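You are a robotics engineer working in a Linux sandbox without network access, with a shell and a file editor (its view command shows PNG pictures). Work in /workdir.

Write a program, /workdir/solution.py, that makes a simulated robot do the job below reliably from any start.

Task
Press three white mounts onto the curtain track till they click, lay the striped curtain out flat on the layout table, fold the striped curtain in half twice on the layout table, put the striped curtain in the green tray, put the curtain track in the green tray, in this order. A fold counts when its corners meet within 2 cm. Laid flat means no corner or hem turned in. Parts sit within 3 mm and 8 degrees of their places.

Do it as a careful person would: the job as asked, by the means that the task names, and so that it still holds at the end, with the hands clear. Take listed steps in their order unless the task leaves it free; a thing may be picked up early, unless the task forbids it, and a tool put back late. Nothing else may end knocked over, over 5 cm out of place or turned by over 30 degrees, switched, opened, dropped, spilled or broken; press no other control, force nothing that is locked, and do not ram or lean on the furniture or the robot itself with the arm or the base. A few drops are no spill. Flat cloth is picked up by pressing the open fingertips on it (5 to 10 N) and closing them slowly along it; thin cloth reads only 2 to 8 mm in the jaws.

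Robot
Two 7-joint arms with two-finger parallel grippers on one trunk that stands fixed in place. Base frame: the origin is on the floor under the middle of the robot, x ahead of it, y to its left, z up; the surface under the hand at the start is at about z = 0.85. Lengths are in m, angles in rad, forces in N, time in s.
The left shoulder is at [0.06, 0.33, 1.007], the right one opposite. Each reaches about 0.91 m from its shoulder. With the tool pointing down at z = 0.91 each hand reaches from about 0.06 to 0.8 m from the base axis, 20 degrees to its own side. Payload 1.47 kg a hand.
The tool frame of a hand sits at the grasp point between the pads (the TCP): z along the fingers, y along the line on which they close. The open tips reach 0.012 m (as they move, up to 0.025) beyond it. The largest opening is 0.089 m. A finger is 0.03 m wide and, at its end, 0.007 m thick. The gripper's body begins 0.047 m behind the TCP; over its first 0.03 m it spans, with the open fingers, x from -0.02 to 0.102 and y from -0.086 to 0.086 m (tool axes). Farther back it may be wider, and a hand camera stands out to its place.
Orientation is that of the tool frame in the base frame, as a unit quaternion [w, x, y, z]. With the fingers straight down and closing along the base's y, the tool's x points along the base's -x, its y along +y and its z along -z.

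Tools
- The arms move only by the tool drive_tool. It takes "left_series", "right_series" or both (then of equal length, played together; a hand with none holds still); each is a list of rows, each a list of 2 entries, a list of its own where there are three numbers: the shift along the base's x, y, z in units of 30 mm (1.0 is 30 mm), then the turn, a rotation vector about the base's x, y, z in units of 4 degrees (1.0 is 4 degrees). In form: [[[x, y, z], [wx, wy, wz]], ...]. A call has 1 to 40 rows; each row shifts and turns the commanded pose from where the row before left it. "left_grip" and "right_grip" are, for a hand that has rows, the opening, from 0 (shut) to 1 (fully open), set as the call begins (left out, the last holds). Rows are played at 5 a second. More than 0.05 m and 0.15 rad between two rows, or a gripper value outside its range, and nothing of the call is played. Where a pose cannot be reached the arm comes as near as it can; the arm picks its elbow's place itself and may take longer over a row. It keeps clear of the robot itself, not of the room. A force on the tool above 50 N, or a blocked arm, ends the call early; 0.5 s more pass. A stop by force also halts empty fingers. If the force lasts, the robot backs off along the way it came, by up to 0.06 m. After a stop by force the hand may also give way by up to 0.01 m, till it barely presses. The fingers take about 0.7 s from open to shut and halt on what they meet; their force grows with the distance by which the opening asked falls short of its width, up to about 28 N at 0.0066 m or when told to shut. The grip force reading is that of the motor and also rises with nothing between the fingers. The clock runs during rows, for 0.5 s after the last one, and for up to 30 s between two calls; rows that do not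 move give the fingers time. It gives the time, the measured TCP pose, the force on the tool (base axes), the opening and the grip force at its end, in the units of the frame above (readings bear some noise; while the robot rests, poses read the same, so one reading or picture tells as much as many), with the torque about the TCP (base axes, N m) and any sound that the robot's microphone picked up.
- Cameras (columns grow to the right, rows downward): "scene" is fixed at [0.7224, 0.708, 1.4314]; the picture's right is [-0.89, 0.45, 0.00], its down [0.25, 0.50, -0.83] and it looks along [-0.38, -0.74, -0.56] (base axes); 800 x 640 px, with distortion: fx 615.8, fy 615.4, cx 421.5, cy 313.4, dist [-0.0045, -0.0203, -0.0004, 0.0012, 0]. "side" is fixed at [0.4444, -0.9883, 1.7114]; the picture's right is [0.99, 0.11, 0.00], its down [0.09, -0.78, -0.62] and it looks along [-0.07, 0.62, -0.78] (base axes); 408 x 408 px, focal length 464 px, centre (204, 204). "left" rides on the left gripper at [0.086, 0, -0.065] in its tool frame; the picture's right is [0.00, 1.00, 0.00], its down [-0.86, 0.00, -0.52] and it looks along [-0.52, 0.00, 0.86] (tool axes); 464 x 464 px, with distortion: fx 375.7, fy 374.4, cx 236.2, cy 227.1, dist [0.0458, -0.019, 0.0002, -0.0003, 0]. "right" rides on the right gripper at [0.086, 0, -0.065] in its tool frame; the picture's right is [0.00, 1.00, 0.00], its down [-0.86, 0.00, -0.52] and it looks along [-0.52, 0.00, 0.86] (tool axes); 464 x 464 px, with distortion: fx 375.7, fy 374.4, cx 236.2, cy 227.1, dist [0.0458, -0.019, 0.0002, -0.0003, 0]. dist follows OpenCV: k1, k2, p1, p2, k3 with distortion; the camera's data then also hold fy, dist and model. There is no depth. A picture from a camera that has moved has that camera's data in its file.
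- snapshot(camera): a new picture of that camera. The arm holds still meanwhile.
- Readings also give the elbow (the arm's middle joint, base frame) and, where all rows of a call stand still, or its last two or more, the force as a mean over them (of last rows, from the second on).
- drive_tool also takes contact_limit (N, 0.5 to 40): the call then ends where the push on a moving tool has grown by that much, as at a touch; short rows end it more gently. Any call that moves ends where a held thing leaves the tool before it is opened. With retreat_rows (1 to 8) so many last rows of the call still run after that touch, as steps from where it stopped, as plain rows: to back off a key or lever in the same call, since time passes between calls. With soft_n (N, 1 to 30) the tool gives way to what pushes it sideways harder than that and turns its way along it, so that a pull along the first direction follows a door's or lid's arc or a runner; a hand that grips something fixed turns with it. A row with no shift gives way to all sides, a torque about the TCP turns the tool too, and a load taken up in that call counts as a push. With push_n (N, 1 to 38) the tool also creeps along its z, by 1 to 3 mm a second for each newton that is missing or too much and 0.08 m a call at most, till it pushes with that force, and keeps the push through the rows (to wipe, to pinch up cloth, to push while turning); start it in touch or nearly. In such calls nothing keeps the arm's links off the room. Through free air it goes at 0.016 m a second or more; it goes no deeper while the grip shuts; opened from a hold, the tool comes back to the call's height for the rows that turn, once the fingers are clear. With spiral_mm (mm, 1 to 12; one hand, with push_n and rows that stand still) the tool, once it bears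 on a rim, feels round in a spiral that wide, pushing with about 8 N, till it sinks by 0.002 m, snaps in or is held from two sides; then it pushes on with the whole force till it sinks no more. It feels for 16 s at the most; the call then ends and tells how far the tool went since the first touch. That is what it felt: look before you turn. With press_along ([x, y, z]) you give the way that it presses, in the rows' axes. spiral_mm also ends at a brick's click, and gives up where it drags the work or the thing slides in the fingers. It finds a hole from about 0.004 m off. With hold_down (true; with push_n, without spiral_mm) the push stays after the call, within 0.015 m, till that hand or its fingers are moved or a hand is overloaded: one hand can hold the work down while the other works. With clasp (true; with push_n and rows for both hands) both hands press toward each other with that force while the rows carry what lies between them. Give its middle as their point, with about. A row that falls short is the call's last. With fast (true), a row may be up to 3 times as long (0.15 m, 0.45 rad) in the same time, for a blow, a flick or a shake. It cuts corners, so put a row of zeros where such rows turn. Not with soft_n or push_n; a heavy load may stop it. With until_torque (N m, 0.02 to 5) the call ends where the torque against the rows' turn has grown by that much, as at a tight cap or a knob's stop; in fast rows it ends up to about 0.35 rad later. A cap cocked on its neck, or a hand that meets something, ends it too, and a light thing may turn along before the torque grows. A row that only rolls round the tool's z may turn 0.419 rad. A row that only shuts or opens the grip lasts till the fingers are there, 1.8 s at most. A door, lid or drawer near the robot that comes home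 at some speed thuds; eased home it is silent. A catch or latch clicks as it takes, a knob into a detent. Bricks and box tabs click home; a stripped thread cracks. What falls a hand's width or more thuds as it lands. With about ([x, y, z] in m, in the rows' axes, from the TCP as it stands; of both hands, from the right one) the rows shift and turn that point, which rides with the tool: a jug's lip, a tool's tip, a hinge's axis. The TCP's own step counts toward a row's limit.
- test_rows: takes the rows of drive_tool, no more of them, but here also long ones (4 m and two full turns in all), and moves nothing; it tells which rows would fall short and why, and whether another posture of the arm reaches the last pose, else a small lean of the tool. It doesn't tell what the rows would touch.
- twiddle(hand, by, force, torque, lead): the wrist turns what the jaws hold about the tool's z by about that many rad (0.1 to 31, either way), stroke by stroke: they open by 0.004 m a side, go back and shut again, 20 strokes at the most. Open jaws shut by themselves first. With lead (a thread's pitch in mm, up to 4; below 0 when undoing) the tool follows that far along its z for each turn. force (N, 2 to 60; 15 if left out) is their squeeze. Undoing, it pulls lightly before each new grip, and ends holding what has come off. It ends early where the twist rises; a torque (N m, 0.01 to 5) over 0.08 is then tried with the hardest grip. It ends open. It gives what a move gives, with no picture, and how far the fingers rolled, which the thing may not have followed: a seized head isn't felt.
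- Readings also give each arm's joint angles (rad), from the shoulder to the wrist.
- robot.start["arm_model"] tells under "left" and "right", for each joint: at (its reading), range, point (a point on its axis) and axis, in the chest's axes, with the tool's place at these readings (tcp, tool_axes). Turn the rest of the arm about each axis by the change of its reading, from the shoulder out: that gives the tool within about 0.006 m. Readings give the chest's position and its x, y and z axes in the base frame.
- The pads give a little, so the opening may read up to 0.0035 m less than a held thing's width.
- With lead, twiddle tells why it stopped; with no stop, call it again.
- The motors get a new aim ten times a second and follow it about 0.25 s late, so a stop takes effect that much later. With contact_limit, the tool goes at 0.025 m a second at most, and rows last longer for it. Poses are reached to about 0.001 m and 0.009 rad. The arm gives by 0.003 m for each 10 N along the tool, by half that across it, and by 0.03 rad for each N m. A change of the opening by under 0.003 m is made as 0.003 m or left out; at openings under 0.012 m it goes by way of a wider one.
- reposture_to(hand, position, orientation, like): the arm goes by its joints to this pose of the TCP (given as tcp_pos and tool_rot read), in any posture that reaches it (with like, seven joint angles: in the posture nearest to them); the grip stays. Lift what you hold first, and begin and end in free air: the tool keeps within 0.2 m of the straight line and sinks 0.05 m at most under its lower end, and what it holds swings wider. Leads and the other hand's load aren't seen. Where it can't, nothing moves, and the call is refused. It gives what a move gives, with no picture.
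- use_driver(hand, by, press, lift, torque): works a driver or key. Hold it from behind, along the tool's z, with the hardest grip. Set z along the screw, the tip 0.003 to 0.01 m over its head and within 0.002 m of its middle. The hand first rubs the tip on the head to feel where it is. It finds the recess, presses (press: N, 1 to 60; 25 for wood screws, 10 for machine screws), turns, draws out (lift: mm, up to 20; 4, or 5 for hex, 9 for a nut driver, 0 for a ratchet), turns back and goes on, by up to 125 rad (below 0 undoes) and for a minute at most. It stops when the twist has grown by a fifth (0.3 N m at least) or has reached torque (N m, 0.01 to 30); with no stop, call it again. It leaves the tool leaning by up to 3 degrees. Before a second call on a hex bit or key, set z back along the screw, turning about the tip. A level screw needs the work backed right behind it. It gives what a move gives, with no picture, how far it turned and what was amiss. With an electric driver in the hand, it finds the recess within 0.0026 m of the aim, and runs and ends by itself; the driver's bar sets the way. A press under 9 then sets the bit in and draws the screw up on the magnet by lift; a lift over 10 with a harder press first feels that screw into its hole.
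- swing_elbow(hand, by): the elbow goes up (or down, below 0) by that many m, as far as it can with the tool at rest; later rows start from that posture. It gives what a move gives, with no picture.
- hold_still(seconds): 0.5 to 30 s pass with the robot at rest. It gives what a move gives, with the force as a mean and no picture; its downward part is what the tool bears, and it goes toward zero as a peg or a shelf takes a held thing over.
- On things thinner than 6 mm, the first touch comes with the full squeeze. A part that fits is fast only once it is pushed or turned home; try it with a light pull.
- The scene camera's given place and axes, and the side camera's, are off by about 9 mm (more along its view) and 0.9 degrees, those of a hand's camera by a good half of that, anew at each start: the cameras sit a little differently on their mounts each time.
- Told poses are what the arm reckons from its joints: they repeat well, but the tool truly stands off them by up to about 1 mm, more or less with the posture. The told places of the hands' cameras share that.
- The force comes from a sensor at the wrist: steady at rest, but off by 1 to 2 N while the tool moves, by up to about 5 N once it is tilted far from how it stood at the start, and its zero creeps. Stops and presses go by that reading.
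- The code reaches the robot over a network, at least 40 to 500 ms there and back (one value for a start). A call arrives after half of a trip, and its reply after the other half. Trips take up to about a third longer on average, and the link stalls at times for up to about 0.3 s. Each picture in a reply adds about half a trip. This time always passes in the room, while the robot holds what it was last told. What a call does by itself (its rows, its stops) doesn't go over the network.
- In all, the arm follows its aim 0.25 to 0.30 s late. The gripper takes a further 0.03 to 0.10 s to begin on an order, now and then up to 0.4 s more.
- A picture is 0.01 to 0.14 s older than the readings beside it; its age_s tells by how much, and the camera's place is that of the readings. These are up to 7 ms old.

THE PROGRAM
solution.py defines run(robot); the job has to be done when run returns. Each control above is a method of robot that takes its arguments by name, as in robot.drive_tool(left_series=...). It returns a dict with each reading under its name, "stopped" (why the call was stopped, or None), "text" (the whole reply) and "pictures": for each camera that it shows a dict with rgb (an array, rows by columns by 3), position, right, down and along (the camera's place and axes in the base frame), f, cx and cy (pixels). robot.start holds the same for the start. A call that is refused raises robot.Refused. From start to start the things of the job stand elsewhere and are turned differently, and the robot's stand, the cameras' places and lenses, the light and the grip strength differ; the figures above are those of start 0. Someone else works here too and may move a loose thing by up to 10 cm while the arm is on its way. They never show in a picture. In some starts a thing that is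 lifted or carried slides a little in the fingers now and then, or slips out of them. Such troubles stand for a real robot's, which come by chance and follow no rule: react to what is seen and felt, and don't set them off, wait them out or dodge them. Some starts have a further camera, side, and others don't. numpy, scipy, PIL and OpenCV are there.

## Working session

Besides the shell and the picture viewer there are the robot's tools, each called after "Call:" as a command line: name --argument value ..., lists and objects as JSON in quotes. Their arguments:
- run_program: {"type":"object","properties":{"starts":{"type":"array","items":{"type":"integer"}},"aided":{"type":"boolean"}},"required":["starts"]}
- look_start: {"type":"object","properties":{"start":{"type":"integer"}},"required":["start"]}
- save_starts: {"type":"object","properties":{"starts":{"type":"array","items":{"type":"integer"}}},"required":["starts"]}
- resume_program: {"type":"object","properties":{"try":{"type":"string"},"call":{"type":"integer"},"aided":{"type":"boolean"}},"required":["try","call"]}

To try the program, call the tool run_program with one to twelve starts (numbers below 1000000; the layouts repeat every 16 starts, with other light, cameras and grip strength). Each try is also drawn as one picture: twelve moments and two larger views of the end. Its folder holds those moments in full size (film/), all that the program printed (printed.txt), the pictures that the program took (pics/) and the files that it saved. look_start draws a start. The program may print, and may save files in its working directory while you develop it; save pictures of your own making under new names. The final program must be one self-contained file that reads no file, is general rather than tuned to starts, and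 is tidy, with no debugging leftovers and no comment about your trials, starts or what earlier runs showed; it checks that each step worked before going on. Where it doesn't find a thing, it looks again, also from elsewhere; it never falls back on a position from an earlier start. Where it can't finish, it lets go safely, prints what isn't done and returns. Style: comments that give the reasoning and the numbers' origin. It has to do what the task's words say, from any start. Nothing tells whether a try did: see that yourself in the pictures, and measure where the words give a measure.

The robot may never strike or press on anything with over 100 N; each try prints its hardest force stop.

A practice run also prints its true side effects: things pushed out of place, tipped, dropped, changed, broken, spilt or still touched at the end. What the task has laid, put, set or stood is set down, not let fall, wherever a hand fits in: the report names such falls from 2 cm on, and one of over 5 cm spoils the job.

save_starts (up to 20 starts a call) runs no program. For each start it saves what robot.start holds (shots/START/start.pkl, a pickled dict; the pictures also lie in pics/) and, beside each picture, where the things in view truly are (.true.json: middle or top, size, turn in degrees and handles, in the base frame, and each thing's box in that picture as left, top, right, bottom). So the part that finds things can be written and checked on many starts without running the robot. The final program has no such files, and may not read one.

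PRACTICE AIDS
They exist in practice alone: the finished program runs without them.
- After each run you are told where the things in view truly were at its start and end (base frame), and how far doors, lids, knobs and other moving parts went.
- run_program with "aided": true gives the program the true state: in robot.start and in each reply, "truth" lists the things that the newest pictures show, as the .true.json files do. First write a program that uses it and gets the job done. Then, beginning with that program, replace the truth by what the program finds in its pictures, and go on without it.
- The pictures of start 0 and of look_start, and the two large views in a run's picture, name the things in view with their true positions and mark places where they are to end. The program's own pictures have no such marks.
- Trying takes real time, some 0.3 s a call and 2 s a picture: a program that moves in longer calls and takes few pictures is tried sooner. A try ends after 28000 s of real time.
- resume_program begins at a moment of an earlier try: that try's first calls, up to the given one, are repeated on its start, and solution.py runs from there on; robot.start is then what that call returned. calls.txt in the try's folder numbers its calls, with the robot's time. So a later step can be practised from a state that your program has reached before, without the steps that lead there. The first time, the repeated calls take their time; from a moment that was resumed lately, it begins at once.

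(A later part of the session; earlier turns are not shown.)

```bash
mkdir -p /workdir/src && cd /workdir && cat > src/base0.py <<'EOF'
import math, time, pickle, json
import numpy as np, cv2
from scipy.spatial.transform import Rotation as Rot

SHIFT_UNIT = 0.03
TURN_UNIT = math.radians(4)
DOWN = np.diag([-1.0, 1.0, -1.0])

def down(yaw=0.0, pitch=0.0, roll=0.0):
    return Rot.from_euler('xyz', [roll, pitch, yaw]).as_matrix() @ DOWN

class Bot:
    def __init__(s, robot):
        s.r = robot; s.last = robot.start; s.t0 = time.time()
    def pos(s, h): return np.array(s.last[h + '_tcp_pos'], float)
    def rot(s, h):
        w, x, y, z = s.last[h + '_tool_rot']
        return Rot.from_quat([x, y, z, w]).as_matrix()
    def call(s, name, **kw):
        t = time.time(); c = s.last.get('clock', 0)
        r = getattr(s.r, name)(**kw)
        if 'left_tcp_pos' in r: s.last = r
        print(f'[{name} real {time.time()-t:.1f} sim {s.last.get("clock",0)-c:.1f}] stopped={r["stopped"]}', 'pics', list(r.get('pictures', {})))
        return r
    def move(s, goals, grips={}, step=0.045, turn=0.14, hold=0, **kw):
        d = {}
        n = 1
        for h, (p, R) in goals.items():
            dp = np.zeros(3) if p is None else np.asarray(p) - s.pos(h)
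            dw = np.zeros(3) if R is None else Rot.from_matrix(R @ s.rot(h).T).as_rotvec()
            d[h] = dp, dw
            n = max(n, math.ceil(np.linalg.norm(dp) / step), math.ceil(np.linalg.norm(dw) / turn))
        args = {}
        for h, (dp, dw) in d.items():
            args[h + '_series'] = [[(dp / n / SHIFT_UNIT).tolist(), (dw / n / TURN_UNIT).tolist()]] * n + [[[0, 0, 0], [0, 0, 0]]] * hold
        for h, g in grips.items(): args[h + '_grip'] = g
        return s.call('drive_tool', **args, **kw)
    def show(s, h):
        L = s.last
        print('   ', h, L[h + '_tcp_pos'], L[h + '_tool_rot'], 'F', L[h + '_contact_force'], 'w', L[h + '_grip_width'], 'gf', L[h + '_grip_force'])
    def snap(s, cam):
        return s.call('snapshot', camera=cam)
EOF
cat src/base0.py > solution.py; cat >> solution.py <<'EOF'
def run(robot):
    b = Bot(robot)
    print([k for k in dir(robot) if not k.startswith('_')])
    T = robot.start['truth']; print(T)
    r = b.move({'left': ([0.37, 0.16, 1.25], down()), 'right': ([0.46, -0.178, 0.93], down())})
    print(r['text']); print(list(r))
    r = b.snap('left'); print(r['text']); print(list(r)); print(r.get('truth'))
    b.snap('right')
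    b.move({'right': ([0.46, -0.178, 0.91], down(math.radians(73)))}); b.show('right'); b.snap('right')
    b.move({'right': ([0.693, -0.101, 0.93], down())}); b.show('right'); b.snap('right')
    b.move({'right': ([0.693, -0.101, 0.866], down())}); b.show('right'); b.snap('right')
    r = b.move({'right': (None, None)}, {'right': 0}); b.show('right'); print(r['text']); b.snap('right')
    b.move({'right': ([0.693, -0.101, 0.92], down())}); b.show('right'); b.snap('right')
    b.move({'right': ([0.461, -0.178, 0.90], down())}); b.show('right'); b.snap('right')
    b.move({'left': ([0.35, 0.55, 1.30], down(0, 0.5))}); b.show('left'); b.snap('left')
    b.move({'left': ([0.30, 0.16, 1.10], down(0, 0.5))}); b.show('left'); b.snap('left')
EOF
```

```text
(no output)
```

Call:
run_program --starts '[0]' --aided true

```text
start 0: the program ran to its end; ended at 20 s after 19 calls; force stops 0; side effects: kit mount1 is still touched; picture: runs/002_start0/film.png
truly, at the start (base frame, m): curtain track middle [0.461, -0.178, 0.86], turned -17.0 degrees; track mount middle [0.642, 0.292, 0.861], turned -148.0 degrees; track mount middle [0.693, -0.101, 0.861], turned -2.0 degrees; track mount middle [0.687, 0.17, 0.861], turned -55.0 degrees; striped curtain middle [0.343, 0.159, 0.866], its own corners [[0.33, 0.263, 0.851], [0.237, 0.146, 0.857], [0.45, 0.076, 0.851], [0.456, 0.247, 0.851]], 25% lying open; layout table top [0.44, -0.2, 0.85], turned -90.0 degrees; green tray top [0.385, -0.58, 0.854], turned -90.0 degrees
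truly, at the end (base frame, m): curtain track middle [0.461, -0.178, 0.86], turned -17.0 degrees; track mount middle [0.642, 0.292, 0.861], turned -148.0 degrees; track mount middle [0.525, -0.156, 0.898], turned -1.0 degrees; track mount middle [0.687, 0.17, 0.861], turned -55.0 degrees; striped curtain middle [0.343, 0.159, 0.866], its own corners [[0.33, 0.263, 0.851], [0.237, 0.146, 0.857], [0.45, 0.076, 0.851], [0.456, 0.247, 0.851]], 25% lying open; layout table top [0.44, -0.2, 0.85], turned -90.0 degrees; green tray top [0.384, -0.597, 0.854], turned -88.0 degrees; fabric swatch middle [0.85, -0.138, 0.852], its own corners [[0.75, -0.089, 0.851], [0.751, -0.089, 0.854], [0.95, -0.094, 0.853], [0.949, -0.092, 0.851]], 52% lying open; fabric swatch middle [0.85, -0.378, 0.852], its own corners [[0.75, -0.329, 0.851], [0.751, -0.329, 0.854], [0.95, -0.334, 0.853], [0.949, -0.332, 0.851]], 51% lying open; fabric swatch middle [0.85, 0.102, 0.852], its own corners [[0.75, 0.151, 0.851], [0.751, 0.151, 0.854], [0.95, 0.146, 0.853], [0.949, 0.148, 0.851]], 52% lying open
l 1.3 sim 0.0] stopped=None pics ['right']
[drive_tool real 7.0 sim 2.7] stopped=None pics []
    right [0.6917, -0.1002, 0.9302] [-0.003, -0.004, 1.0, -0.001] F [-0.4, 0.7, 0.2] w 0.0889 gf 0.0
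[snapshot real 1.3 sim 0.0] stopped=None pics ['right']
[drive_tool real 2.3 sim 1.2] stopped=None pics []
    right [0.6934, -0.1013, 0.8661] [-0.001, 0.0, 1.0, 0.001] F [-0.4, 0.1, 0.3] w 0.0889 gf 0.0
[snapshot real 1.2 sim 0.0] stopped=None pics ['right']
[drive_tool real 3.6 sim 1.7] stopped=None pics []
    right [0.6943, -0.1029, 0.8774] [0.003, 0.003, 1.0, 0.001] F [-0.9, -3.5, 15.5] w 0.0257 gf 28.0
clock: 10.5
left_tcp_pos: [0.369, 0.1597, 1.2502]
left_tool_rot: [0.0, 0.0, 1.0, 0.0]
left_contact_force: [-0.1, -0.1, 0.2]
left_mean force: [-0.1, -0.11, 0.19]
left_moment: [0.02, -0.01, 0.0]
left_grip_width: 0.0889
left_grip_force: 0.0
left_joint angles: [0.829, -0.241, -0.246, 1.445, -0.063, 1.932, -2.574]
left_elbow: [0.0551, 0.3541, 1.304]
right_tcp_pos: [0.6943, -0.1029, 0.8774]
right_tool_rot: [0.003, 0.003, 1.0, 0.001]
right_contact_force: [-0.9, -3.5, 15.5]
right_mean force: [-0.83, -2.82, 12.0]
right_moment: [-0.24, 0.12, 0.03]
right_grip_width: 0.0257
right_grip_force: 28.0
right_joint angles: [2.932, -1.546, -1.229, 1.031, -1.733, 1.873, -2.334]
right_elbow: [0.3559, -0.3422, 1.0319]
right joints allow a turn about the tool's z of: [5.411, -0.698]
chest position: [-0.0003, 0.0001, 1.0069]
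chest axes: [[1.0, 0.0, 0.0004], [0.0, 1.0, 0.0], [-0.0004, 0.0, 1.0]]
stops so far: 1
[snapshot real 2.1 sim 0.0] stopped=None pics ['right']
[drive_tool real 4.1 sim 1.7] stopped=None pics []
    right [0.6932, -0.1001, 0.9074] [-0.002, -0.002, 1.0, 0.003] F [-0.1, 0.3, -0.4] w 0.0257 gf 28.2
[snapshot real 1.3 sim 0.0] stopped=None pics ['right']
[drive_tool real 7.5 sim 2.7] stopped=stopped in row 6 (right hand): the arm was blocked (forearm on something outside); the commanded pose is now the measured one pics []
    right [0.5261, -0.1568, 0.9128] [0.015, -0.001, 1.0, -0.004] F [0.0, 0.1, 0.2] w 0.0257 gf 27.9
[snapshot real 1.2 sim 0.0] stopped=None pics ['right']
[drive_tool real 9.0 sim 2.7] stopped=None pics []
    left [0.3538, 0.4638, 1.2883] [-0.193, 0.0, 0.981, 0.0] F [0.0, 0.0, 0.4] w 0.0889 gf 0.1
[snapshot real 2.2 sim 0.0] stopped=None pics ['left']
[drive_tool real 7.9 sim 2.7] stopped=None pics []
    left [0.3001, 0.1594, 1.1] [-0.248, 0.001, 0.969, 0.001] F [0.2, 0.0, 0.2] w 0.0889 gf 0.1
[snapshot real 1.4 sim 0.0] stopped=None pics ['left']
```

```bash
cd /workdir; ls
```

```text
pics
runs
shots
solution.py
src
start0
view
```

```bash
cd /workdir; head -c 5000 runs/002_start0/printed.txt; ls runs/002_start0 runs/002_start0/pics; cat runs/002_start0/calls.txt | cut -c1-200
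```

```text
['Refused', 'start']
[{'name': 'curtain track', 'centre': [0.461, -0.178, 0.86], 'size': [0.312, 0.019, 0.02], 'yaw': -17.0, 'tilt': 0, 'foot_top_z': [0.85, 0.87]}, {'name': 'track mount', 'centre': [0.642, 0.292, 0.861], 'size': [0.026, 0.026, 0.022], 'yaw': -148.0, 'tilt': 0, 'foot_top_z': [0.85, 0.872]}, {'name': 'track mount', 'centre': [0.693, -0.101, 0.861], 'size': [0.026, 0.026, 0.022], 'yaw': -2.0, 'tilt': 0, 'foot_top_z': [0.85, 0.872]}, {'name': 'track mount', 'centre': [0.687, 0.17, 0.861], 'size': [0.026, 0.026, 0.022], 'yaw': -55.0, 'tilt': 0, 'foot_top_z': [0.85, 0.872]}, {'name': 'striped curtain', 'centre': [0.343, 0.159, 0.866], 'corners': [[0.291, 0.258, 0.859], [0.237, 0.146, 0.857], [0.43, 0.03, 0.862], [0.456, 0.247, 0.851]], 'top_z': 0.907, 'own_corners': [[0.33, 0.263, 0.851], [0.237, 0.146, 0.857], [0.45, 0.076, 0.851], [0.456, 0.247, 0.851]], 'lies_open': 0.25}, {'name': 'layout table', 'top': [0.44, -0.2, 0.85], 'size': [1.0, 0.52], 'yaw': -90.0}, {'name': 'green tray', 'top': [0.385, -0.58, 0.854], 'size': [0.268, 0.358], 'yaw': -90.0}]
[drive_tool real 3.8 sim 1.8] stopped=None pics []
clock: 1.8
left_tcp_pos: [0.3698, 0.1597, 1.2501]
left_tool_rot: [0.0, 0.0, 1.0, 0.0]
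left_contact_force: [-0.2, 0.5, 0.3]
left_moment: [-0.06, -0.03, 0.0]
left_grip_width: 0.0889
left_grip_force: 0.1
left_joint angles: [0.829, -0.241, -0.246, 1.443, -0.063, 1.93, -2.576]
left_elbow: [0.0562, 0.3541, 1.3041]
right_tcp_pos: [0.4602, -0.179, 0.9305]
right_tool_rot: [-0.001, 0.001, 1.0, 0.001]
right_contact_force: [0.1, 0.1, 0.3]
right_moment: [-0.02, -0.01, 0.0]
right_grip_width: 0.0889
right_grip_force: 0.0
right_joint angles: [1.152, -0.136, -0.77, 2.257, -0.112, 0.986, -2.693]
right_elbow: [0.0919, -0.3469, 1.302]
left joints allow a turn about the tool's z of: [0.524, -5.76]
right joints allow a turn about the tool's z of: [5.76, -0.349]
chest position: [0.0, 0.0002, 1.0069]
chest axes: [[1.0, 0.0, 0.0001], [0.0, 1.0, -0.0001], [-0.0001, 0.0001, 1.0]]
['stopped', 'text', 'clock', 'left_tcp_pos', 'left_tool_rot', 'left_contact_force', 'left_moment', 'left_grip_width', 'left_grip_force', 'left_joint angles', 'left_elbow', 'right_tcp_pos', 'right_tool_rot', 'right_contact_force', 'right_moment', 'right_grip_width', 'right_grip_force', 'right_joint angles', 'right_elbow', "left joints allow a turn about the tool's z of", "right joints allow a turn about the tool's z of", 'chest position', 'chest axes', 'truth', 'pictures']
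[snapshot real 1.4 sim 0.0] stopped=None pics ['left']
taken
['stopped', 'text', 'taken', 'truth', 'pictures']
[{'name': 'curtain track', 'centre': [0.461, -0.178, 0.86], 'size': [0.312, 0.019, 0.02], 'yaw': -17.0, 'tilt': 0, 'foot_top_z': [0.85, 0.87]}, {'name': 'track mount', 'centre': [0.642, 0.292, 0.861], 'size': [0.026, 0.026, 0.022], 'yaw': -148.0, 'tilt': 0, 'foot_top_z': [0.85, 0.872]}, {'name': 'track mount', 'centre': [0.693, -0.101, 0.861], 'size': [0.026, 0.026, 0.022], 'yaw': -2.0, 'tilt': 0, 'foot_top_z': [0.85, 0.872]}, {'name': 'track mount', 'centre': [0.687, 0.17, 0.861], 'size': [0.026, 0.026, 0.022], 'yaw': -55.0, 'tilt': 0, 'foot_top_z': [0.85, 0.872]}, {'name': 'striped curtain', 'centre': [0.343, 0.159, 0.866], 'corners': [[0.291, 0.258, 0.859], [0.237, 0.146, 0.857], [0.43, 0.03, 0.862], [0.456, 0.247, 0.851]], 'top_z': 0.907, 'own_corners': [[0.33, 0.263, 0.851], [0.237, 0.146, 0.857], [0.45, 0.076, 0.851], [0.456, 0.247, 0.851]], 'lies_open': 0.25}, {'name': 'layout table', 'top': [0.44, -0.2, 0.85], 'size': [1.0, 0.52], 'yaw': -90.0}, {'name': 'green tray', 'top': [0.385, -0.58, 0.854], 'size': [0.268, 0.358], 'yaw': -90.0}, {'name': 'fabric swatch', 'centre': [0.85, -0.138, 0.852], 'corners': [[0.949, -0.092, 0.851], [0.75, -0.089, 0.851], [0.75, -0.188, 0.852], [0.95, -0.191, 0.851]], 'top_z': 0.857, 'own_corners': [[0.75, -0.089, 0.851], [0.751, -0.089, 0.854], [0.95, -0.094, 0.853], [0.949, -0.092, 0.851]], 'lies_open': 0.52}, {'name': 'kit tray', 'centre': [0.385, -0.58, 0.867], 'size': [0.28, 0.37, 0.035], 'yaw': -90.0, 'tilt': 0, 'foot_top_z': [0.85, 0.885]}, {'name': 'fabric swatch', 'centre': [0.85, -0.378, 0.852], 'corners': [[0.949, -0.332, 0.851], [0.75, -0.329, 0.851], [0.75, -0.428, 0.852], [0.95, -0.431, 0.851]], 'top_z': 0.856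, 'own_corners': [[0.75, -0.329, 0.851], [0.751, -0.329, 0.854], [0.95, -0.334, 0.853], [0.949, -0.332, 0.851]], 'lies_open': 0.51}]
[snapshot real 1.2 sim 0.0] stopped=None pics ['right']
[drive_tool real 5.7 sim 3.1] stopped=stopped in row 10 (right hand): the arm was blocked (forearm on something outside); the commanded pose is now the measured one pics []
    right [0.46, -0.1751, 0.9143] [0.014, -0.58, 0.815, 0.007] F [0.1, 0.4, 0.0] w 0.0889 gf 0.2
[snapshot real 1.3 sim 0.0] stopped=None pics ['right']
[drive_tool real 7.0 sim 2.7] stopped=None pics []
    right [0.6917, -0.1002, 0.9302] [-0.003, -0.004, 1.0, -0.001] F [-0.4, 0.7, 0.2] w 0.0889 gf 0.0
[snapshot real 1.3 sim 0.0] stopped=None pics ['right']
[druns/002_start0:
calls.txt
film
film.png
pics
printed.txt
solution.py

runs/002_start0/pics:
000_left.json
000_left.png
000_right.json
000_right.png
000_scene.json
000_scene.png
000_side.json
000_side.png
002_left.json
002_left.png
003_right.json
003_right.png
005_right.json
005_right.png
008_right.json
008_right.png
010_right.json
010_right.png
013_right.json
013_right.png
015_right.json
015_right.png
017_right.json
017_right.png
020_left.json
020_left.png
022_left.json
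022_left.png
1 1.8 s drive_tool
2 1.9 s snapshot
3 2.0 s snapshot
4 4.9 s drive_tool
5 5.0 s snapshot
6 7.6 s drive_tool
7 7.7 s snapshot
8 8.8 s drive_tool
9 8.8 s snapshot
10 10.5 s drive_tool
11 10.6 s snapshot
12 12.2 s drive_tool
13 12.3 s snapshot
14 14.9 s drive_tool
15 15.0 s snapshot
16 17.6 s drive_tool
17 17.7 s snapshot
18 20.3 s drive_tool
19 20.4 s snapshot
```

View /workdir/runs/002_start0/film.png

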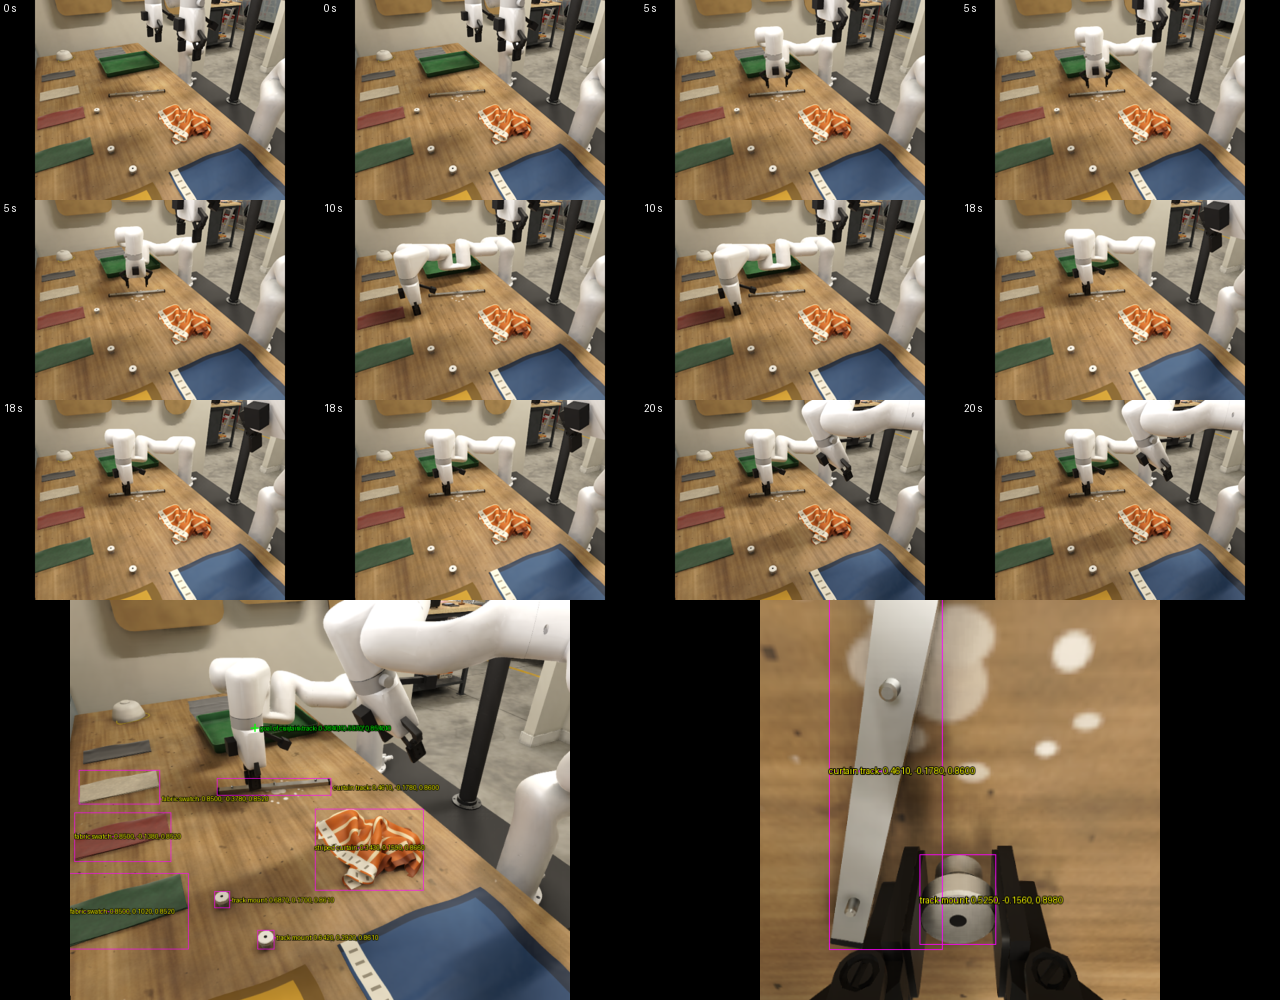

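```bash
cd /workdir; cat > mont.py <<'EOF'
import sys, cv2, numpy as np, os
def mont(files, out, cols=4, size=None, label=True):
    ims=[cv2.imread(f) if isinstance(f,str) else f for f in files]
    if size: ims=[cv2.resize(i,(size,int(size*i.shape[0]/i.shape[1])),interpolation=cv2.INTER_AREA) for i in ims]
    h=max(i.shape[0] for i in ims); w=max(i.shape[1] for i in ims)
    cols=min(cols,len(ims)); rows=(len(ims)+cols-1)//cols
    W=np.zeros((rows*h,cols*w,3),np.uint8)
    for k,i in enumerate(ims):
        y,x=(k//cols)*h,(k%cols)*w
        W[y:y+i.shape[0],x:x+i.shape[1]]=i
        if label and isinstance(files[k],str):
            t=os.path.basename(files[k])[:-4]
            cv2.putText(W,t,(x+3,y+14),0,0.45,(0,0,0),3); cv2.putText(W,t,(x+3,y+14),0,0.45,(255,255,0),1)
    cv2.imwrite(out,W)
if __name__=='__main__':
    mont(sys.argv[4:],sys.argv[1],int(sys.argv[2]),int(sys.argv[3]) or None)
EOF
P=runs/002_start0/pics; python3 mont.py view/m.png 3 0 $P/002_left.png $P/003_right.png $P/005_right.png $P/008_right.png $P/010_right.png $P/013_right.png $P/017_right.png $P/020_left.png $P/022_left.png
```

```text
(no output)
```

View /workdir/view/m.png

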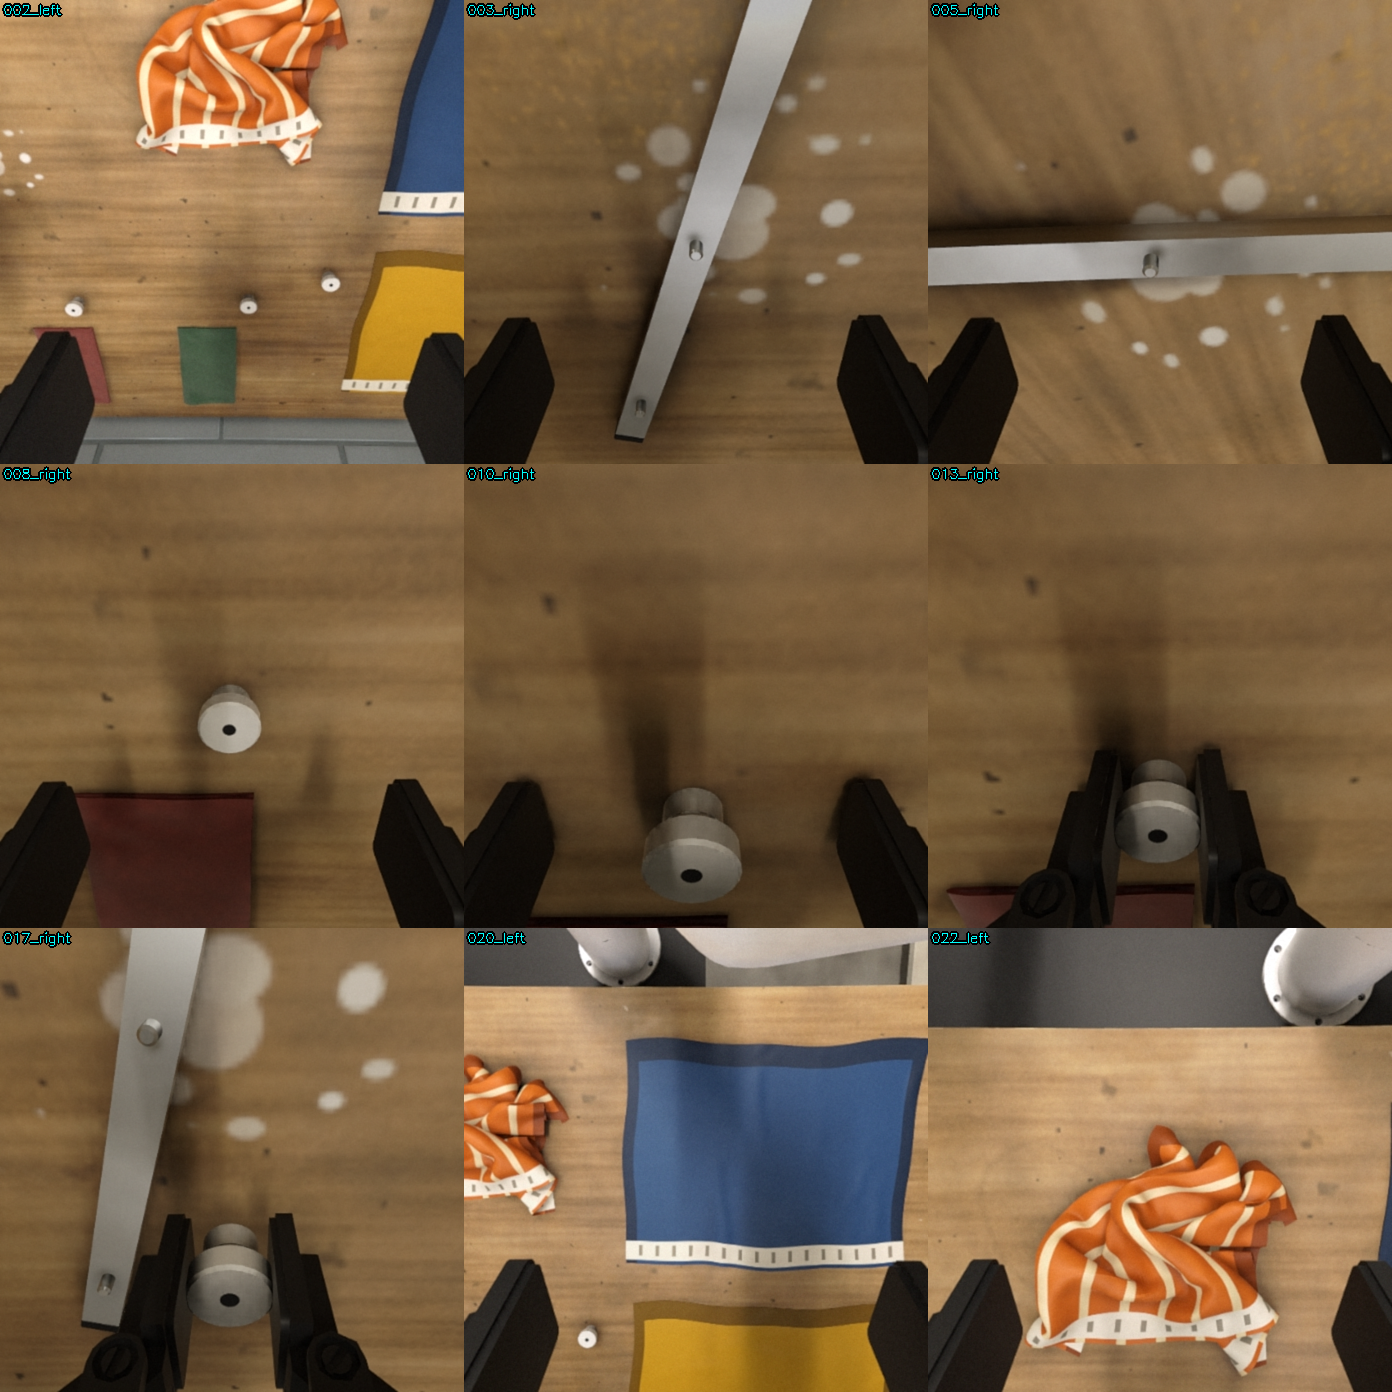

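```bash
cd /workdir && cat > src/base1.py <<'EOF'
import math, time, pickle, json
import numpy as np, cv2
from scipy.spatial.transform import Rotation as Rot

SHIFT_UNIT = 0.03
TURN_UNIT = math.radians(4)
DOWN = np.diag([-1.0, 1.0, -1.0])
SHOULDER = {'left': np.array([0.06, 0.33]), 'right': np.array([0.06, -0.33])}
SIDE = {'left': 1, 'right': -1}
TABLE = 0.85
PI = math.pi
rad = math.radians

def wrap(a): return (a + PI) % (2 * PI) - PI

def tool_rot(yaw, lean=(0, 0)):
    # lean: horizontal vector, direction the fingers point towards, length the angle
    return (Rot.from_rotvec([lean[1], -lean[0], 0]) * Rot.from_rotvec([0, 0, yaw])).as_matrix() @ DOWN

def azimuth(h, p):
    d = np.asarray(p[:2]) - SHOULDER[h]
    return math.atan2(d[1], d[0])

class Pose:
    def __init__(s, p, yaw, lean=(0, 0)):
        s.p = np.array(p, float); s.yaw = yaw; s.lean = np.array(lean, float)
    def R(s): return tool_rot(s.yaw, s.lean)
    def mix(s, o, t): return Pose(s.p + t * (o.p - s.p), s.yaw + t * (o.yaw - s.yaw), s.lean + t * (o.lean - s.lean))
    def at(s, p): return Pose(p, s.yaw, s.lean)
    def by(s, d): return Pose(s.p + d, s.yaw, s.lean)
    def z(s, z): return Pose([s.p[0], s.p[1], z], s.yaw, s.lean)

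def legal_yaw(h, p, yaw):
    az = azimuth(h, p)
    return az + SIDE[h] * ((SIDE[h] * (yaw - az)) % (2 * PI))

class Bot:
    def __init__(s, robot):
        s.r = robot; s.last = robot.start; s.truth = robot.start.get('truth'); s.n = 0
    def pos(s, h): return np.array(s.last[h + '_tcp_pos'], float)
    def rot(s, h):
        w, x, y, z = s.last[h + '_tool_rot']
        return Rot.from_quat([x, y, z, w]).as_matrix()
    def pose(s, h):
        R = s.rot(h); z = R[:, 2]
        n = math.hypot(z[0], z[1]); lean = z[:2] / max(n, 1e-9) * math.atan2(n, -z[2])
        F = tool_rot(0, lean).T @ R
        yaw = -math.atan2(F[1, 0], F[0, 0])
        guess = azimuth(h, s.pos(h)) + SIDE[h] * (s.last[h + '_joint angles'][6] + PI)
        return Pose(s.pos(h), guess + wrap(yaw - guess), lean)
    def call(s, name, **kw):
        t = time.time(); c = s.last.get('clock', 0)
        r = getattr(s.r, name)(**kw); s.n += 1
        if 'left_tcp_pos' in r: s.last = r
        if r.get('truth'): s.truth = r['truth']
        print(f'[{s.n} {name} real {time.time()-t:.1f} sim {s.last.get("clock",0)-c:.1f}]', r['stopped'] or '', *[l for l in r['text'].split('\n') if 'sound' in l or 'heard' in l])
        return r
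    def move(s, paths, grips={}, step=0.045, turn=0.14, hold=0, **kw):
        paths = {h: (w if isinstance(w, list) else [w]) for h, w in paths.items()}
        cur = {h: s.pose(h) for h in paths}
        rows = {h: [] for h in paths}
        for k in range(len(next(iter(paths.values())))):
            n = 1
            for h in paths:
                g = paths[h][k] or cur[h]
                n = max(n, math.ceil(np.linalg.norm(g.p - cur[h].p) / step), math.ceil(math.hypot(g.yaw - cur[h].yaw, np.linalg.norm(g.lean - cur[h].lean)) / turn))
            for h in paths:
                g = paths[h][k] or cur[h]; a = cur[h]
                for i in range(1, n + 1):
                    b = cur[h].mix(g, i / n)
                    rows[h].append([((b.p - a.p) / SHIFT_UNIT).tolist(), (Rot.from_matrix(b.R() @ a.R().T).as_rotvec() / TURN_UNIT).tolist()]); a = b
                cur[h] = g
        for h in rows: rows[h] += [[[0, 0, 0], [0, 0, 0]]] * hold
        n = len(next(iter(rows.values())))
        for i in range(0, n, 40):
            r = s.call('drive_tool', **{h + '_series': rows[h][i:i + 40] for h in rows}, **{h + '_grip': g for h, g in grips.items()}, **kw)
            if r['stopped']: break
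        return r
    def show(s, *hs):
        L = s.last
        for h in hs or ('left', 'right'):
            P = s.pose(h)
            print('   ', h, L[h + '_tcp_pos'], 'yaw %.0f' % math.degrees(P.yaw), 'lean', np.degrees(P.lean).round(), 'F', L[h + '_contact_force'], 'w', L[h + '_grip_width'], 'gf', L[h + '_grip_force'], 'j7', L[h + '_joint angles'][6], 'elb', L[h + '_elbow'][2])
    def snap(s, cam):
        return s.call('snapshot', camera=cam)['pictures'][cam]
    def thing(s, name):
        return [t for t in s.truth if t['name'] == name]
    def cur(s):
        for t in s.thing('striped curtain'): print('   CURTAIN', t['own_corners'], 'top', t['top_z'], 'open', t['lies_open'])
EOF
cat > src/cam.py <<'EOF'
def project(pic, P):
    P = np.asarray(P, float) - pic['position']
    z = P @ np.asarray(pic['along']); x = P @ np.asarray(pic['right']) / z; y = P @ np.asarray(pic['down']) / z
    k1, k2, p1, p2, k3 = pic.get('dist', [0] * 5)
    r2 = np.minimum(x * x + y * y, 1.5); g = 1 + r2 * (k1 + r2 * (k2 + r2 * k3))
    u = x * g + 2 * p1 * x * y + p2 * (r2 + 2 * x * x); v = y * g + p1 * (r2 + 2 * y * y) + 2 * p2 * x * y
    return np.stack([pic['f'] * u + pic['cx'], pic.get('fy', pic['f']) * v + pic['cy']], -1)

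def backproject(pic, uv, z):
    uv = np.asarray(uv, float)
    K = np.array([[pic['f'], 0, pic['cx']], [0, pic.get('fy', pic['f']), pic['cy']], [0, 0, 1]])
    n = cv2.undistortPoints(uv.reshape(-1, 1, 2), K, np.array(pic.get('dist', [0] * 5), float)).reshape(-1, 2)
    d = n[:, :1] * np.asarray(pic['right']) + n[:, 1:] * np.asarray(pic['down']) + np.asarray(pic['along'])
    P = pic['position'] + d * ((z - pic['position'][2]) / d[:, 2:])
    return P.reshape(uv.shape[:-1] + (3,))
EOF
cat > tools.py <<'EOF'
import json, cv2, numpy as np, glob, os, sys
exec(open('/workdir/src/cam.py').read())
def load(f):
    d=json.load(open(f[:-4]+'.json')); d={k:(np.array(v) if isinstance(v,list) else v) for k,v in d.items()}
    d['rgb']=cv2.imread(f)[...,::-1].copy(); return d
def ortho(pic,x0,x1,y0,y1,res=0.001,z=0.852,grid=0.05):
    # up = +x, left = +y
    xs=np.arange(x1,x0,-res); ys=np.arange(y1,y0,-res)
    X,Y=np.meshgrid(xs,ys,indexing='ij')
    uv=project(pic,np.stack([X,Y,np.full_like(X,z)],-1)).astype(np.float32)
    im=cv2.remap(pic['rgb'][...,::-1].copy(),uv[...,0],uv[...,1],cv2.INTER_CUBIC)
    if grid:
        for x in np.arange(np.ceil(x0/grid)*grid,x1,grid):
            r=int((x1-x)/res); cv2.putText(im,'%.2f'%x,(0,r),0,0.4,(255,255,0),1)
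            for y in np.arange(np.ceil(y0/grid)*grid,y1,grid):
                c=int((y1-y)/res); cv2.drawMarker(im,(c,r),(255,255,0),0,5)
        for y in np.arange(np.ceil(y0/grid)*grid,y1,grid):
            cv2.putText(im,'%.2f'%y,(int((y1-y)/res)-14,10),0,0.4,(255,255,0),1)
    return im
EOF
python3 -c "
from tools import *
import mont
a=ortho(load('shots/4/pics/000_left.png'),0.25,0.6,0.12,0.47,0.0006)
b=ortho(load('runs/002_start0/pics/022_left.png'),0.18,0.53,-0.02,0.33,0.0006)
c=ortho(load('runs/002_start0/pics/020_left.png'),0.1,0.7,0.3,0.9,0.001)
mont.mont([a,b,c],'view/m.png',3)
"
```

```text
(no output)
```

View /workdir/view/m.png

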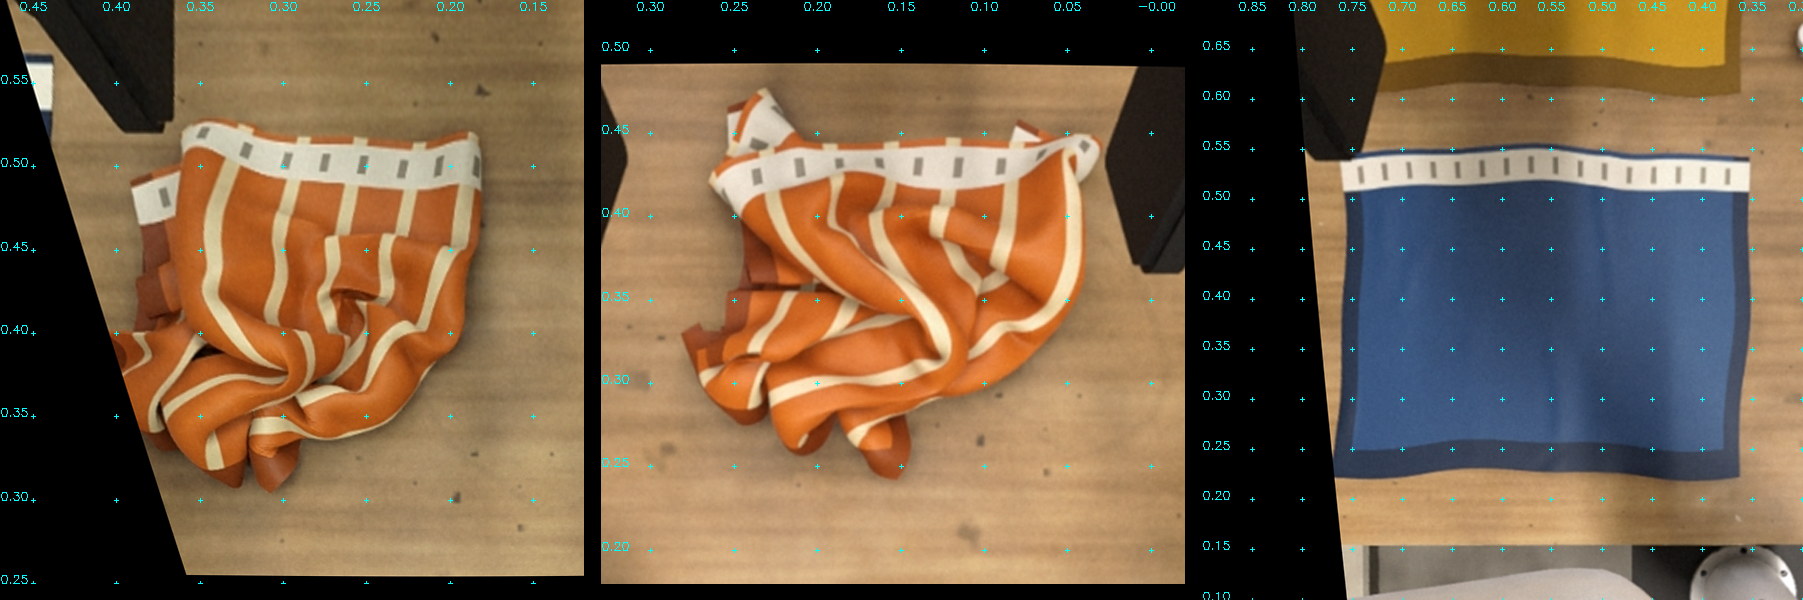

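```bash
cd /workdir; cat > src/exp.py <<'EOF'
def pinch(b, goals, w=0.04, push=7):
    hs = list(goals)
    b.move({h: goals[h].z(0.95) for h in hs}, {h: w / 0.089 for h in hs})
    b.move({h: goals[h].z(0.885) for h in hs}, step=0.03); b.show(*hs)
    b.move({h: None for h in hs}, hold=4, push_n=push); b.show(*hs)
    r = b.move({h: None for h in hs}, {h: 0 for h in hs}, hold=4, push_n=push); b.show(*hs)
    return r

def run(robot):
    b = Bot(robot)
    T = np.array(b.thing('layout table')[0]['top']); T[2] = 0
    if abs(T[0] - 0.49) < 0.01:
        for w in (0.089, 0.06, 0.04, 0.02, 0):
            b.move({'right': Pose([0.35, -0.1, 0.883], 0)}, {'right': w / 0.089}, hold=1)
            r = b.move({'right': Pose([0.35, -0.1, 0.855], 0)}, contact_limit=3); b.show('right')
        print(r['text'])
        b.move({'right': Pose([0.35, -0.2, 1.1], 0)}, {'right': 1})
        r = pinch(b, {'left': Pose(T + [0.0, 0.485, 0], rad(90))}); print(r['text']); b.snap('left')
        b.move({'left': b.pose('left').z(0.95)}); b.show('left'); b.snap('left'); b.snap('scene'); b.cur()
        b.move({'left': b.pose('left').z(1.25)}); b.show('left'); b.snap('scene'); b.cur()
        b.move({'left': Pose([0.42, -0.0, 1.25], rad(90))}); b.show('left'); b.snap('scene'); b.cur()
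        b.move({'left': Pose([0.52, 0.35, 0.9], rad(90))}); b.show('left'); b.snap('scene'); b.cur()
        b.move({'left': None}, {'left': 0.5}); 
        b.move({'left': Pose([0.32, 0.2, 1.3], 0, (-0.5, 0))}, {'left': 1}); b.snap('left'); b.snap('scene'); b.cur()
    else:
        b.move({'left': Pose(T + [0.005, 0.445, 1.0], rad(270)), 'right': Pose(T + [0.012, 0.30, 1.0], rad(-270))}); b.show()
        r = pinch(b, {'left': Pose(T + [0.02, 0.445, 0], rad(270)), 'right': Pose(T + [0.012, 0.30, 0], rad(-270))}); print(r['text']); b.snap('left'); b.snap('right')
        b.move({h: b.pose(h).z(0.95) for h in SIDE}); b.show(); b.snap('scene'); b.cur()
        b.move({'left': Pose([0.3, 0.12, 1.2], rad(270)), 'right': Pose([0.3, -0.1, 1.2], rad(-270))}); b.show(); b.snap('scene'); b.cur()
        for k in range(4):
            b.move({h: b.pose(h).by([0, SIDE[h] * 0.025, 0]) for h in SIDE}); b.show(); b.snap('scene'); b.cur()
        b.move({h: b.pose(h).by([0.22, 0, -0.31]) for h in SIDE}, step=0.03); b.show(); b.snap('scene'); b.cur()
        b.move({h: None for h in SIDE}, {h: 0.5 for h in SIDE}); 
        b.move({h: b.pose(h).by([0, 0, 0.1]) for h in SIDE})
        b.move({'left': Pose([0.32, 0.1, 1.3], 0.3, (-0.5, 0)), 'right': Pose([0.35, -0.35, 1.1], rad(-270))}, {'left': 1}); b.snap('left'); b.snap('scene'); b.cur()
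EOF
cat src/base1.py src/cam.py src/exp.py > solution.py
```

```text
(no output)
```

Call:
run_program --starts '[4,12]' --aided true

```text
start 4: the program ran to its end; ended at 42 s after 29 calls; force stops 0; side effects: none; picture: runs/003_start4/film.png
truly, at the start (base frame, m): curtain track middle [0.606, -0.048, 0.86], turned 77.0 degrees; track mount middle [0.706, 0.279, 0.861], turned 180.0 degrees; track mount middle [0.688, 0.232, 0.861], turned -23.0 degrees; track mount middle [0.594, 0.386, 0.861], turned -6.0 degrees; striped curtain middle [0.42, 0.305, 0.865], its own corners [[0.398, 0.416, 0.851], [0.312, 0.309, 0.858], [0.529, 0.245, 0.851], [0.506, 0.399, 0.851]], 29% lying open; layout table top [0.49, -0.1, 0.85], turned -90.0 degrees; green tray top [0.435, -0.48, 0.854], turned -90.0 degrees
truly, at the end (base frame, m): curtain track middle [0.606, -0.048, 0.86], turned 77.0 degrees; track mount middle [0.706, 0.279, 0.861], turned 180.0 degrees; track mount middle [0.688, 0.232, 0.861], turned -23.0 degrees; track mount middle [0.594, 0.386, 0.861], turned -6.0 degrees; striped curtain middle [0.442, 0.15, 0.863], its own corners [[0.551, 0.082, 0.853], [0.443, 0.196, 0.851], [0.457, -0.018, 0.851], [0.525, 0.358, 0.851]], 33% lying open; layout table top [0.49, -0.1, 0.85], turned -90.0 degrees; green tray top [0.435, -0.48, 0.854], turned -90.0 degrees; kit tray middle [0.435, -0.48, 0.867], turned -90.0 degrees
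yaw 90 lean [ 0. -0.] F [-1.6, 0.5, 7.8] w 0.0024 gf 3.7 j7 -1.709 elb 1.3001
clock: 27.4
left_tcp_pos: [0.4918, 0.3842, 0.8764]
left_tool_rot: [-0.001, 0.708, -0.707, 0.004]
left_contact_force: [-1.6, 0.5, 7.8]
left_mean force: [-1.3, 0.43, 7.21]
left_moment: [-0.09, 0.1, 0.0]
left_grip_width: 0.0024
left_grip_force: 3.7
left_joint angles: [0.565, 0.01, -0.695, 2.314, 0.016, 0.813, -1.709]
left_elbow: [0.1139, 0.3351, 1.3001]
right_tcp_pos: [0.3503, -0.1999, 1.1005]
right_tool_rot: [-0.001, -0.001, 1.0, -0.001]
right_contact_force: [-0.1, 0.1, -0.1]
right_mean force: [0.0, 0.09, -0.12]
right_moment: [-0.02, -0.01, 0.0]
right_grip_width: 0.0888
right_grip_force: 0.0
right_joint angles: [0.546, -0.534, -0.087, 2.149, -0.045, 1.527, -2.672]
right_elbow: [-0.0271, -0.388, 1.2861]
left joints allow a turn about the tool's z of: [1.222, -4.712]
chest position: [-0.0001, -0.0001, 1.007]
chest axes: [[1.0, 0.0, 0.0002], [0.0, 1.0, 0.0001], [-0.0002, -0.0001, 1.0]]
[16 snapshot real 3.0 sim 0.0] 
[17 drive_tool real 8.0 sim 1.0] 
    left [0.4905, 0.3848, 0.9468] yaw 90 lean [ 0. -0.] F [0.3, 0.3, -0.3] w 0.0024 gf 3.1 j7 -1.628 elb 1.3031
[18 snapshot real 1.2 sim 0.0] 
[19 snapshot real 2.2 sim 0.0] 
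   CURTAIN [[0.386, 0.43, 0.851], [0.312, 0.309, 0.858], [0.534, 0.25, 0.851], [0.493, 0.398, 0.907]] top 0.932 open 0.29
[20 drive_tool real 11.4 sim 2.1] 
    left [0.491, 0.3837, 1.2494] yaw 90 lean [ 0. -0.] F [0.5, 0.3, -0.6] w 0.0024 gf 3.0 j7 -1.728 elb 1.2971
[21 snapshot real 2.2 sim 0.0] 
   CURTAIN [[0.628, 0.386, 0.964], [0.333, 0.345, 0.851], [0.522, 0.399, 0.854], [0.502, 0.397, 1.215]] top 1.234 open 0.17
[22 drive_tool real 6.7 sim 2.5] 
    left [0.4185, 0.0009, 1.2507] yaw 90 lean [ 0. -0.] F [0.1, 0.6, 0.4] w 0.0024 gf 3.2 j7 -0.883 elb 1.2659
[23 snapshot real 2.0 sim 0.0] 
   CURTAIN [[0.445, -0.003, 0.935], [0.43, 0.155, 0.851], [0.429, -0.121, 0.865], [0.428, 0.014, 1.215]] top 1.236 open 0.16
[24 drive_tool real 17.3 sim 3.7] 
    left [0.5215, 0.3498, 0.9006] yaw 90 lean [-0. -0.] F [0.3, 0.4, -0.1] w 0.0024 gf 3.5 j7 -1.655 elb 1.296
[25 snapshot real 2.2 sim 0.0] 
   CURTAIN [[0.552, 0.082, 0.853], [0.443, 0.196, 0.851], [0.457, -0.018, 0.851], [0.525, 0.362, 0.861]] top 0.893 open 0.33
[26 drive_tool real 4.0 sim 2.0] 
[27 drive_tool real 5.2 sim 3.1] 
[28 snapshot real 2.1 sim 0.0] 
[29 snapshot real 1.6 sim 0.0] 
   CURTAIN [[0.551, 0.082, 0.853], [0.443, 0.196, 0.851], [0.457, -0.018, 0.851], [0.525, 0.358, 0.851]] top 0.893 open 0.33

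start 12: the program ran to its end; ended at 44 s after 26 calls; force stops 0; side effects: none; picture: runs/003_start12/film.png
truly, at the start (base frame, m): curtain track middle [0.624, -0.045, 0.86], turned 172.0 degrees; track mount middle [0.581, 0.025, 0.861], turned 45.0 degrees; track mount middle [0.701, -0.223, 0.861], turned -124.0 degrees; track mount middle [0.68, 0.247, 0.861], turned -20.0 degrees; striped curtain middle [0.37, 0.205, 0.865], its own corners [[0.348, 0.316, 0.851], [0.262, 0.209, 0.858], [0.479, 0.145, 0.851], [0.456, 0.299, 0.851]], 29% lying open; layout table top [0.44, -0.2, 0.85], turned -90.0 degrees; green tray top [0.385, -0.58, 0.854], turned -90.0 degrees
truly, at the end (base frame, m): curtain track middle [0.624, -0.045, 0.86], turned 172.0 degrees; track mount middle [0.581, 0.025, 0.861], turned 45.0 degrees; track mount middle [0.701, -0.223, 0.861], turned -124.0 degrees; track mount middle [0.68, 0.247, 0.861], turned -20.0 degrees; striped curtain middle [0.365, -0.148, 0.861], its own corners [[0.297, -0.031, 0.857], [0.265, -0.233, 0.851], [0.497, -0.201, 0.851], [0.317, -0.214, 0.851]], 32% lying open; layout table top [0.44, -0.2, 0.85], turned -90.0 degrees; green tray top [0.385, -0.58, 0.854], turned -90.0 degrees; kit tray middle [0.385, -0.58, 0.867], turned -90.0 degrees
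]] top 1.187 open 0.1
[12 drive_tool real 7.6 sim 1.5] stopped in row 1 (left hand): the held thing left the tool; the commanded pose is now the measured one
    left [0.2994, 0.1441, 1.2002] yaw 270 lean [0. 0.] F [0.1, -0.4, -0.1] w 0.0 gf 22.5 j7 2.039 elb 1.2869
    right [0.3, -0.1252, 1.1992] yaw -270 lean [-0.  0.] F [-0.1, 0.3, 0.2] w 0.0017 gf 28.0 j7 2.356 elb 1.293
[13 snapshot real 3.0 sim 0.0] 
   CURTAIN [[0.291, 0.001, 0.852], [0.244, -0.156, 0.887], [0.324, -0.122, 1.123], [0.25, -0.181, 0.889]] top 1.183 open 0.12
[14 drive_tool real 5.3 sim 1.3] 
    left [0.2994, 0.1694, 1.1999] yaw 270 lean [-0.  0.] F [0.1, -0.1, -0.1] w 0.0 gf 22.3 j7 1.983 elb 1.2829
    right [0.3, -0.15, 1.1983] yaw -270 lean [-0.  0.] F [-0.3, 0.1, -0.2] w 0.0017 gf 27.9 j7 2.318 elb 1.2888
[15 snapshot real 2.9 sim 0.0] 
   CURTAIN [[0.291, 0.001, 0.852], [0.25, -0.194, 0.888], [0.327, -0.148, 1.124], [0.289, -0.192, 0.875]] top 1.183 open 0.14
[16 drive_tool real 4.0 sim 1.3] 
    left [0.2991, 0.1946, 1.1998] yaw 270 lean [-0.  0.] F [-0.1, -0.1, -0.1] w 0.0 gf 22.1 j7 1.923 elb 1.2801
    right [0.3002, -0.1754, 1.1988] yaw -270 lean [-0.  0.] F [0.0, 0.1, 0.0] w 0.0017 gf 28.2 j7 2.276 elb 1.2839
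[17 snapshot real 2.7 sim 0.0] 
   CURTAIN [[0.295, -0.01, 0.859], [0.247, -0.22, 0.889], [0.327, -0.174, 1.124], [0.32, -0.218, 0.875]] top 1.183 open 0.14
[18 drive_tool real 4.9 sim 1.3] 
    left [0.2989, 0.2197, 1.1998] yaw 270 lean [-0.  0.] F [-0.2, 0.0, -0.1] w 0.0 gf 22.5 j7 1.868 elb 1.2769
    right [0.3004, -0.2001, 1.1992] yaw -270 lean [-0.  0.] F [0.1, 0.2, 0.1] w 0.0017 gf 27.5 j7 2.244 elb 1.2782
[19 snapshot real 2.8 sim 0.0] 
   CURTAIN [[0.295, -0.028, 0.859], [0.248, -0.247, 0.89], [0.327, -0.198, 1.124], [0.307, -0.239, 0.875]] top 1.184 open 0.15
[20 drive_tool real 15.5 sim 3.6] 
    left [0.5192, 0.2195, 0.8915] yaw 270 lean [-0.  0.] F [-0.1, -0.1, 0.3] w 0.0 gf 22.8 j7 1.827 elb 1.293
    right [0.5195, -0.2007, 0.8902] yaw -270 lean [0. 0.] F [-0.2, -0.1, 0.6] w 0.0017 gf 27.6 j7 1.772 elb 1.2911
[21 snapshot real 2.9 sim 0.0] 
   CURTAIN [[0.297, -0.031, 0.857], [0.265, -0.233, 0.851], [0.5, -0.199, 0.85], [0.317, -0.214, 0.851]] top 0.897 open 0.32
[22 drive_tool real 6.8 sim 1.7] 
[23 drive_tool real 4.0 sim 1.5] 
[24 drive_tool real 8.2 sim 7.3] 
[25 snapshot real 2.2 sim 0.0] 
[26 snapshot real 2.0 sim 0.0] 
   CURTAIN [[0.297, -0.031, 0.857], [0.265, -0.233, 0.851], [0.497, -0.201, 0.851], [0.317, -0.214, 0.851]] top 0.898 open 0.32
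```

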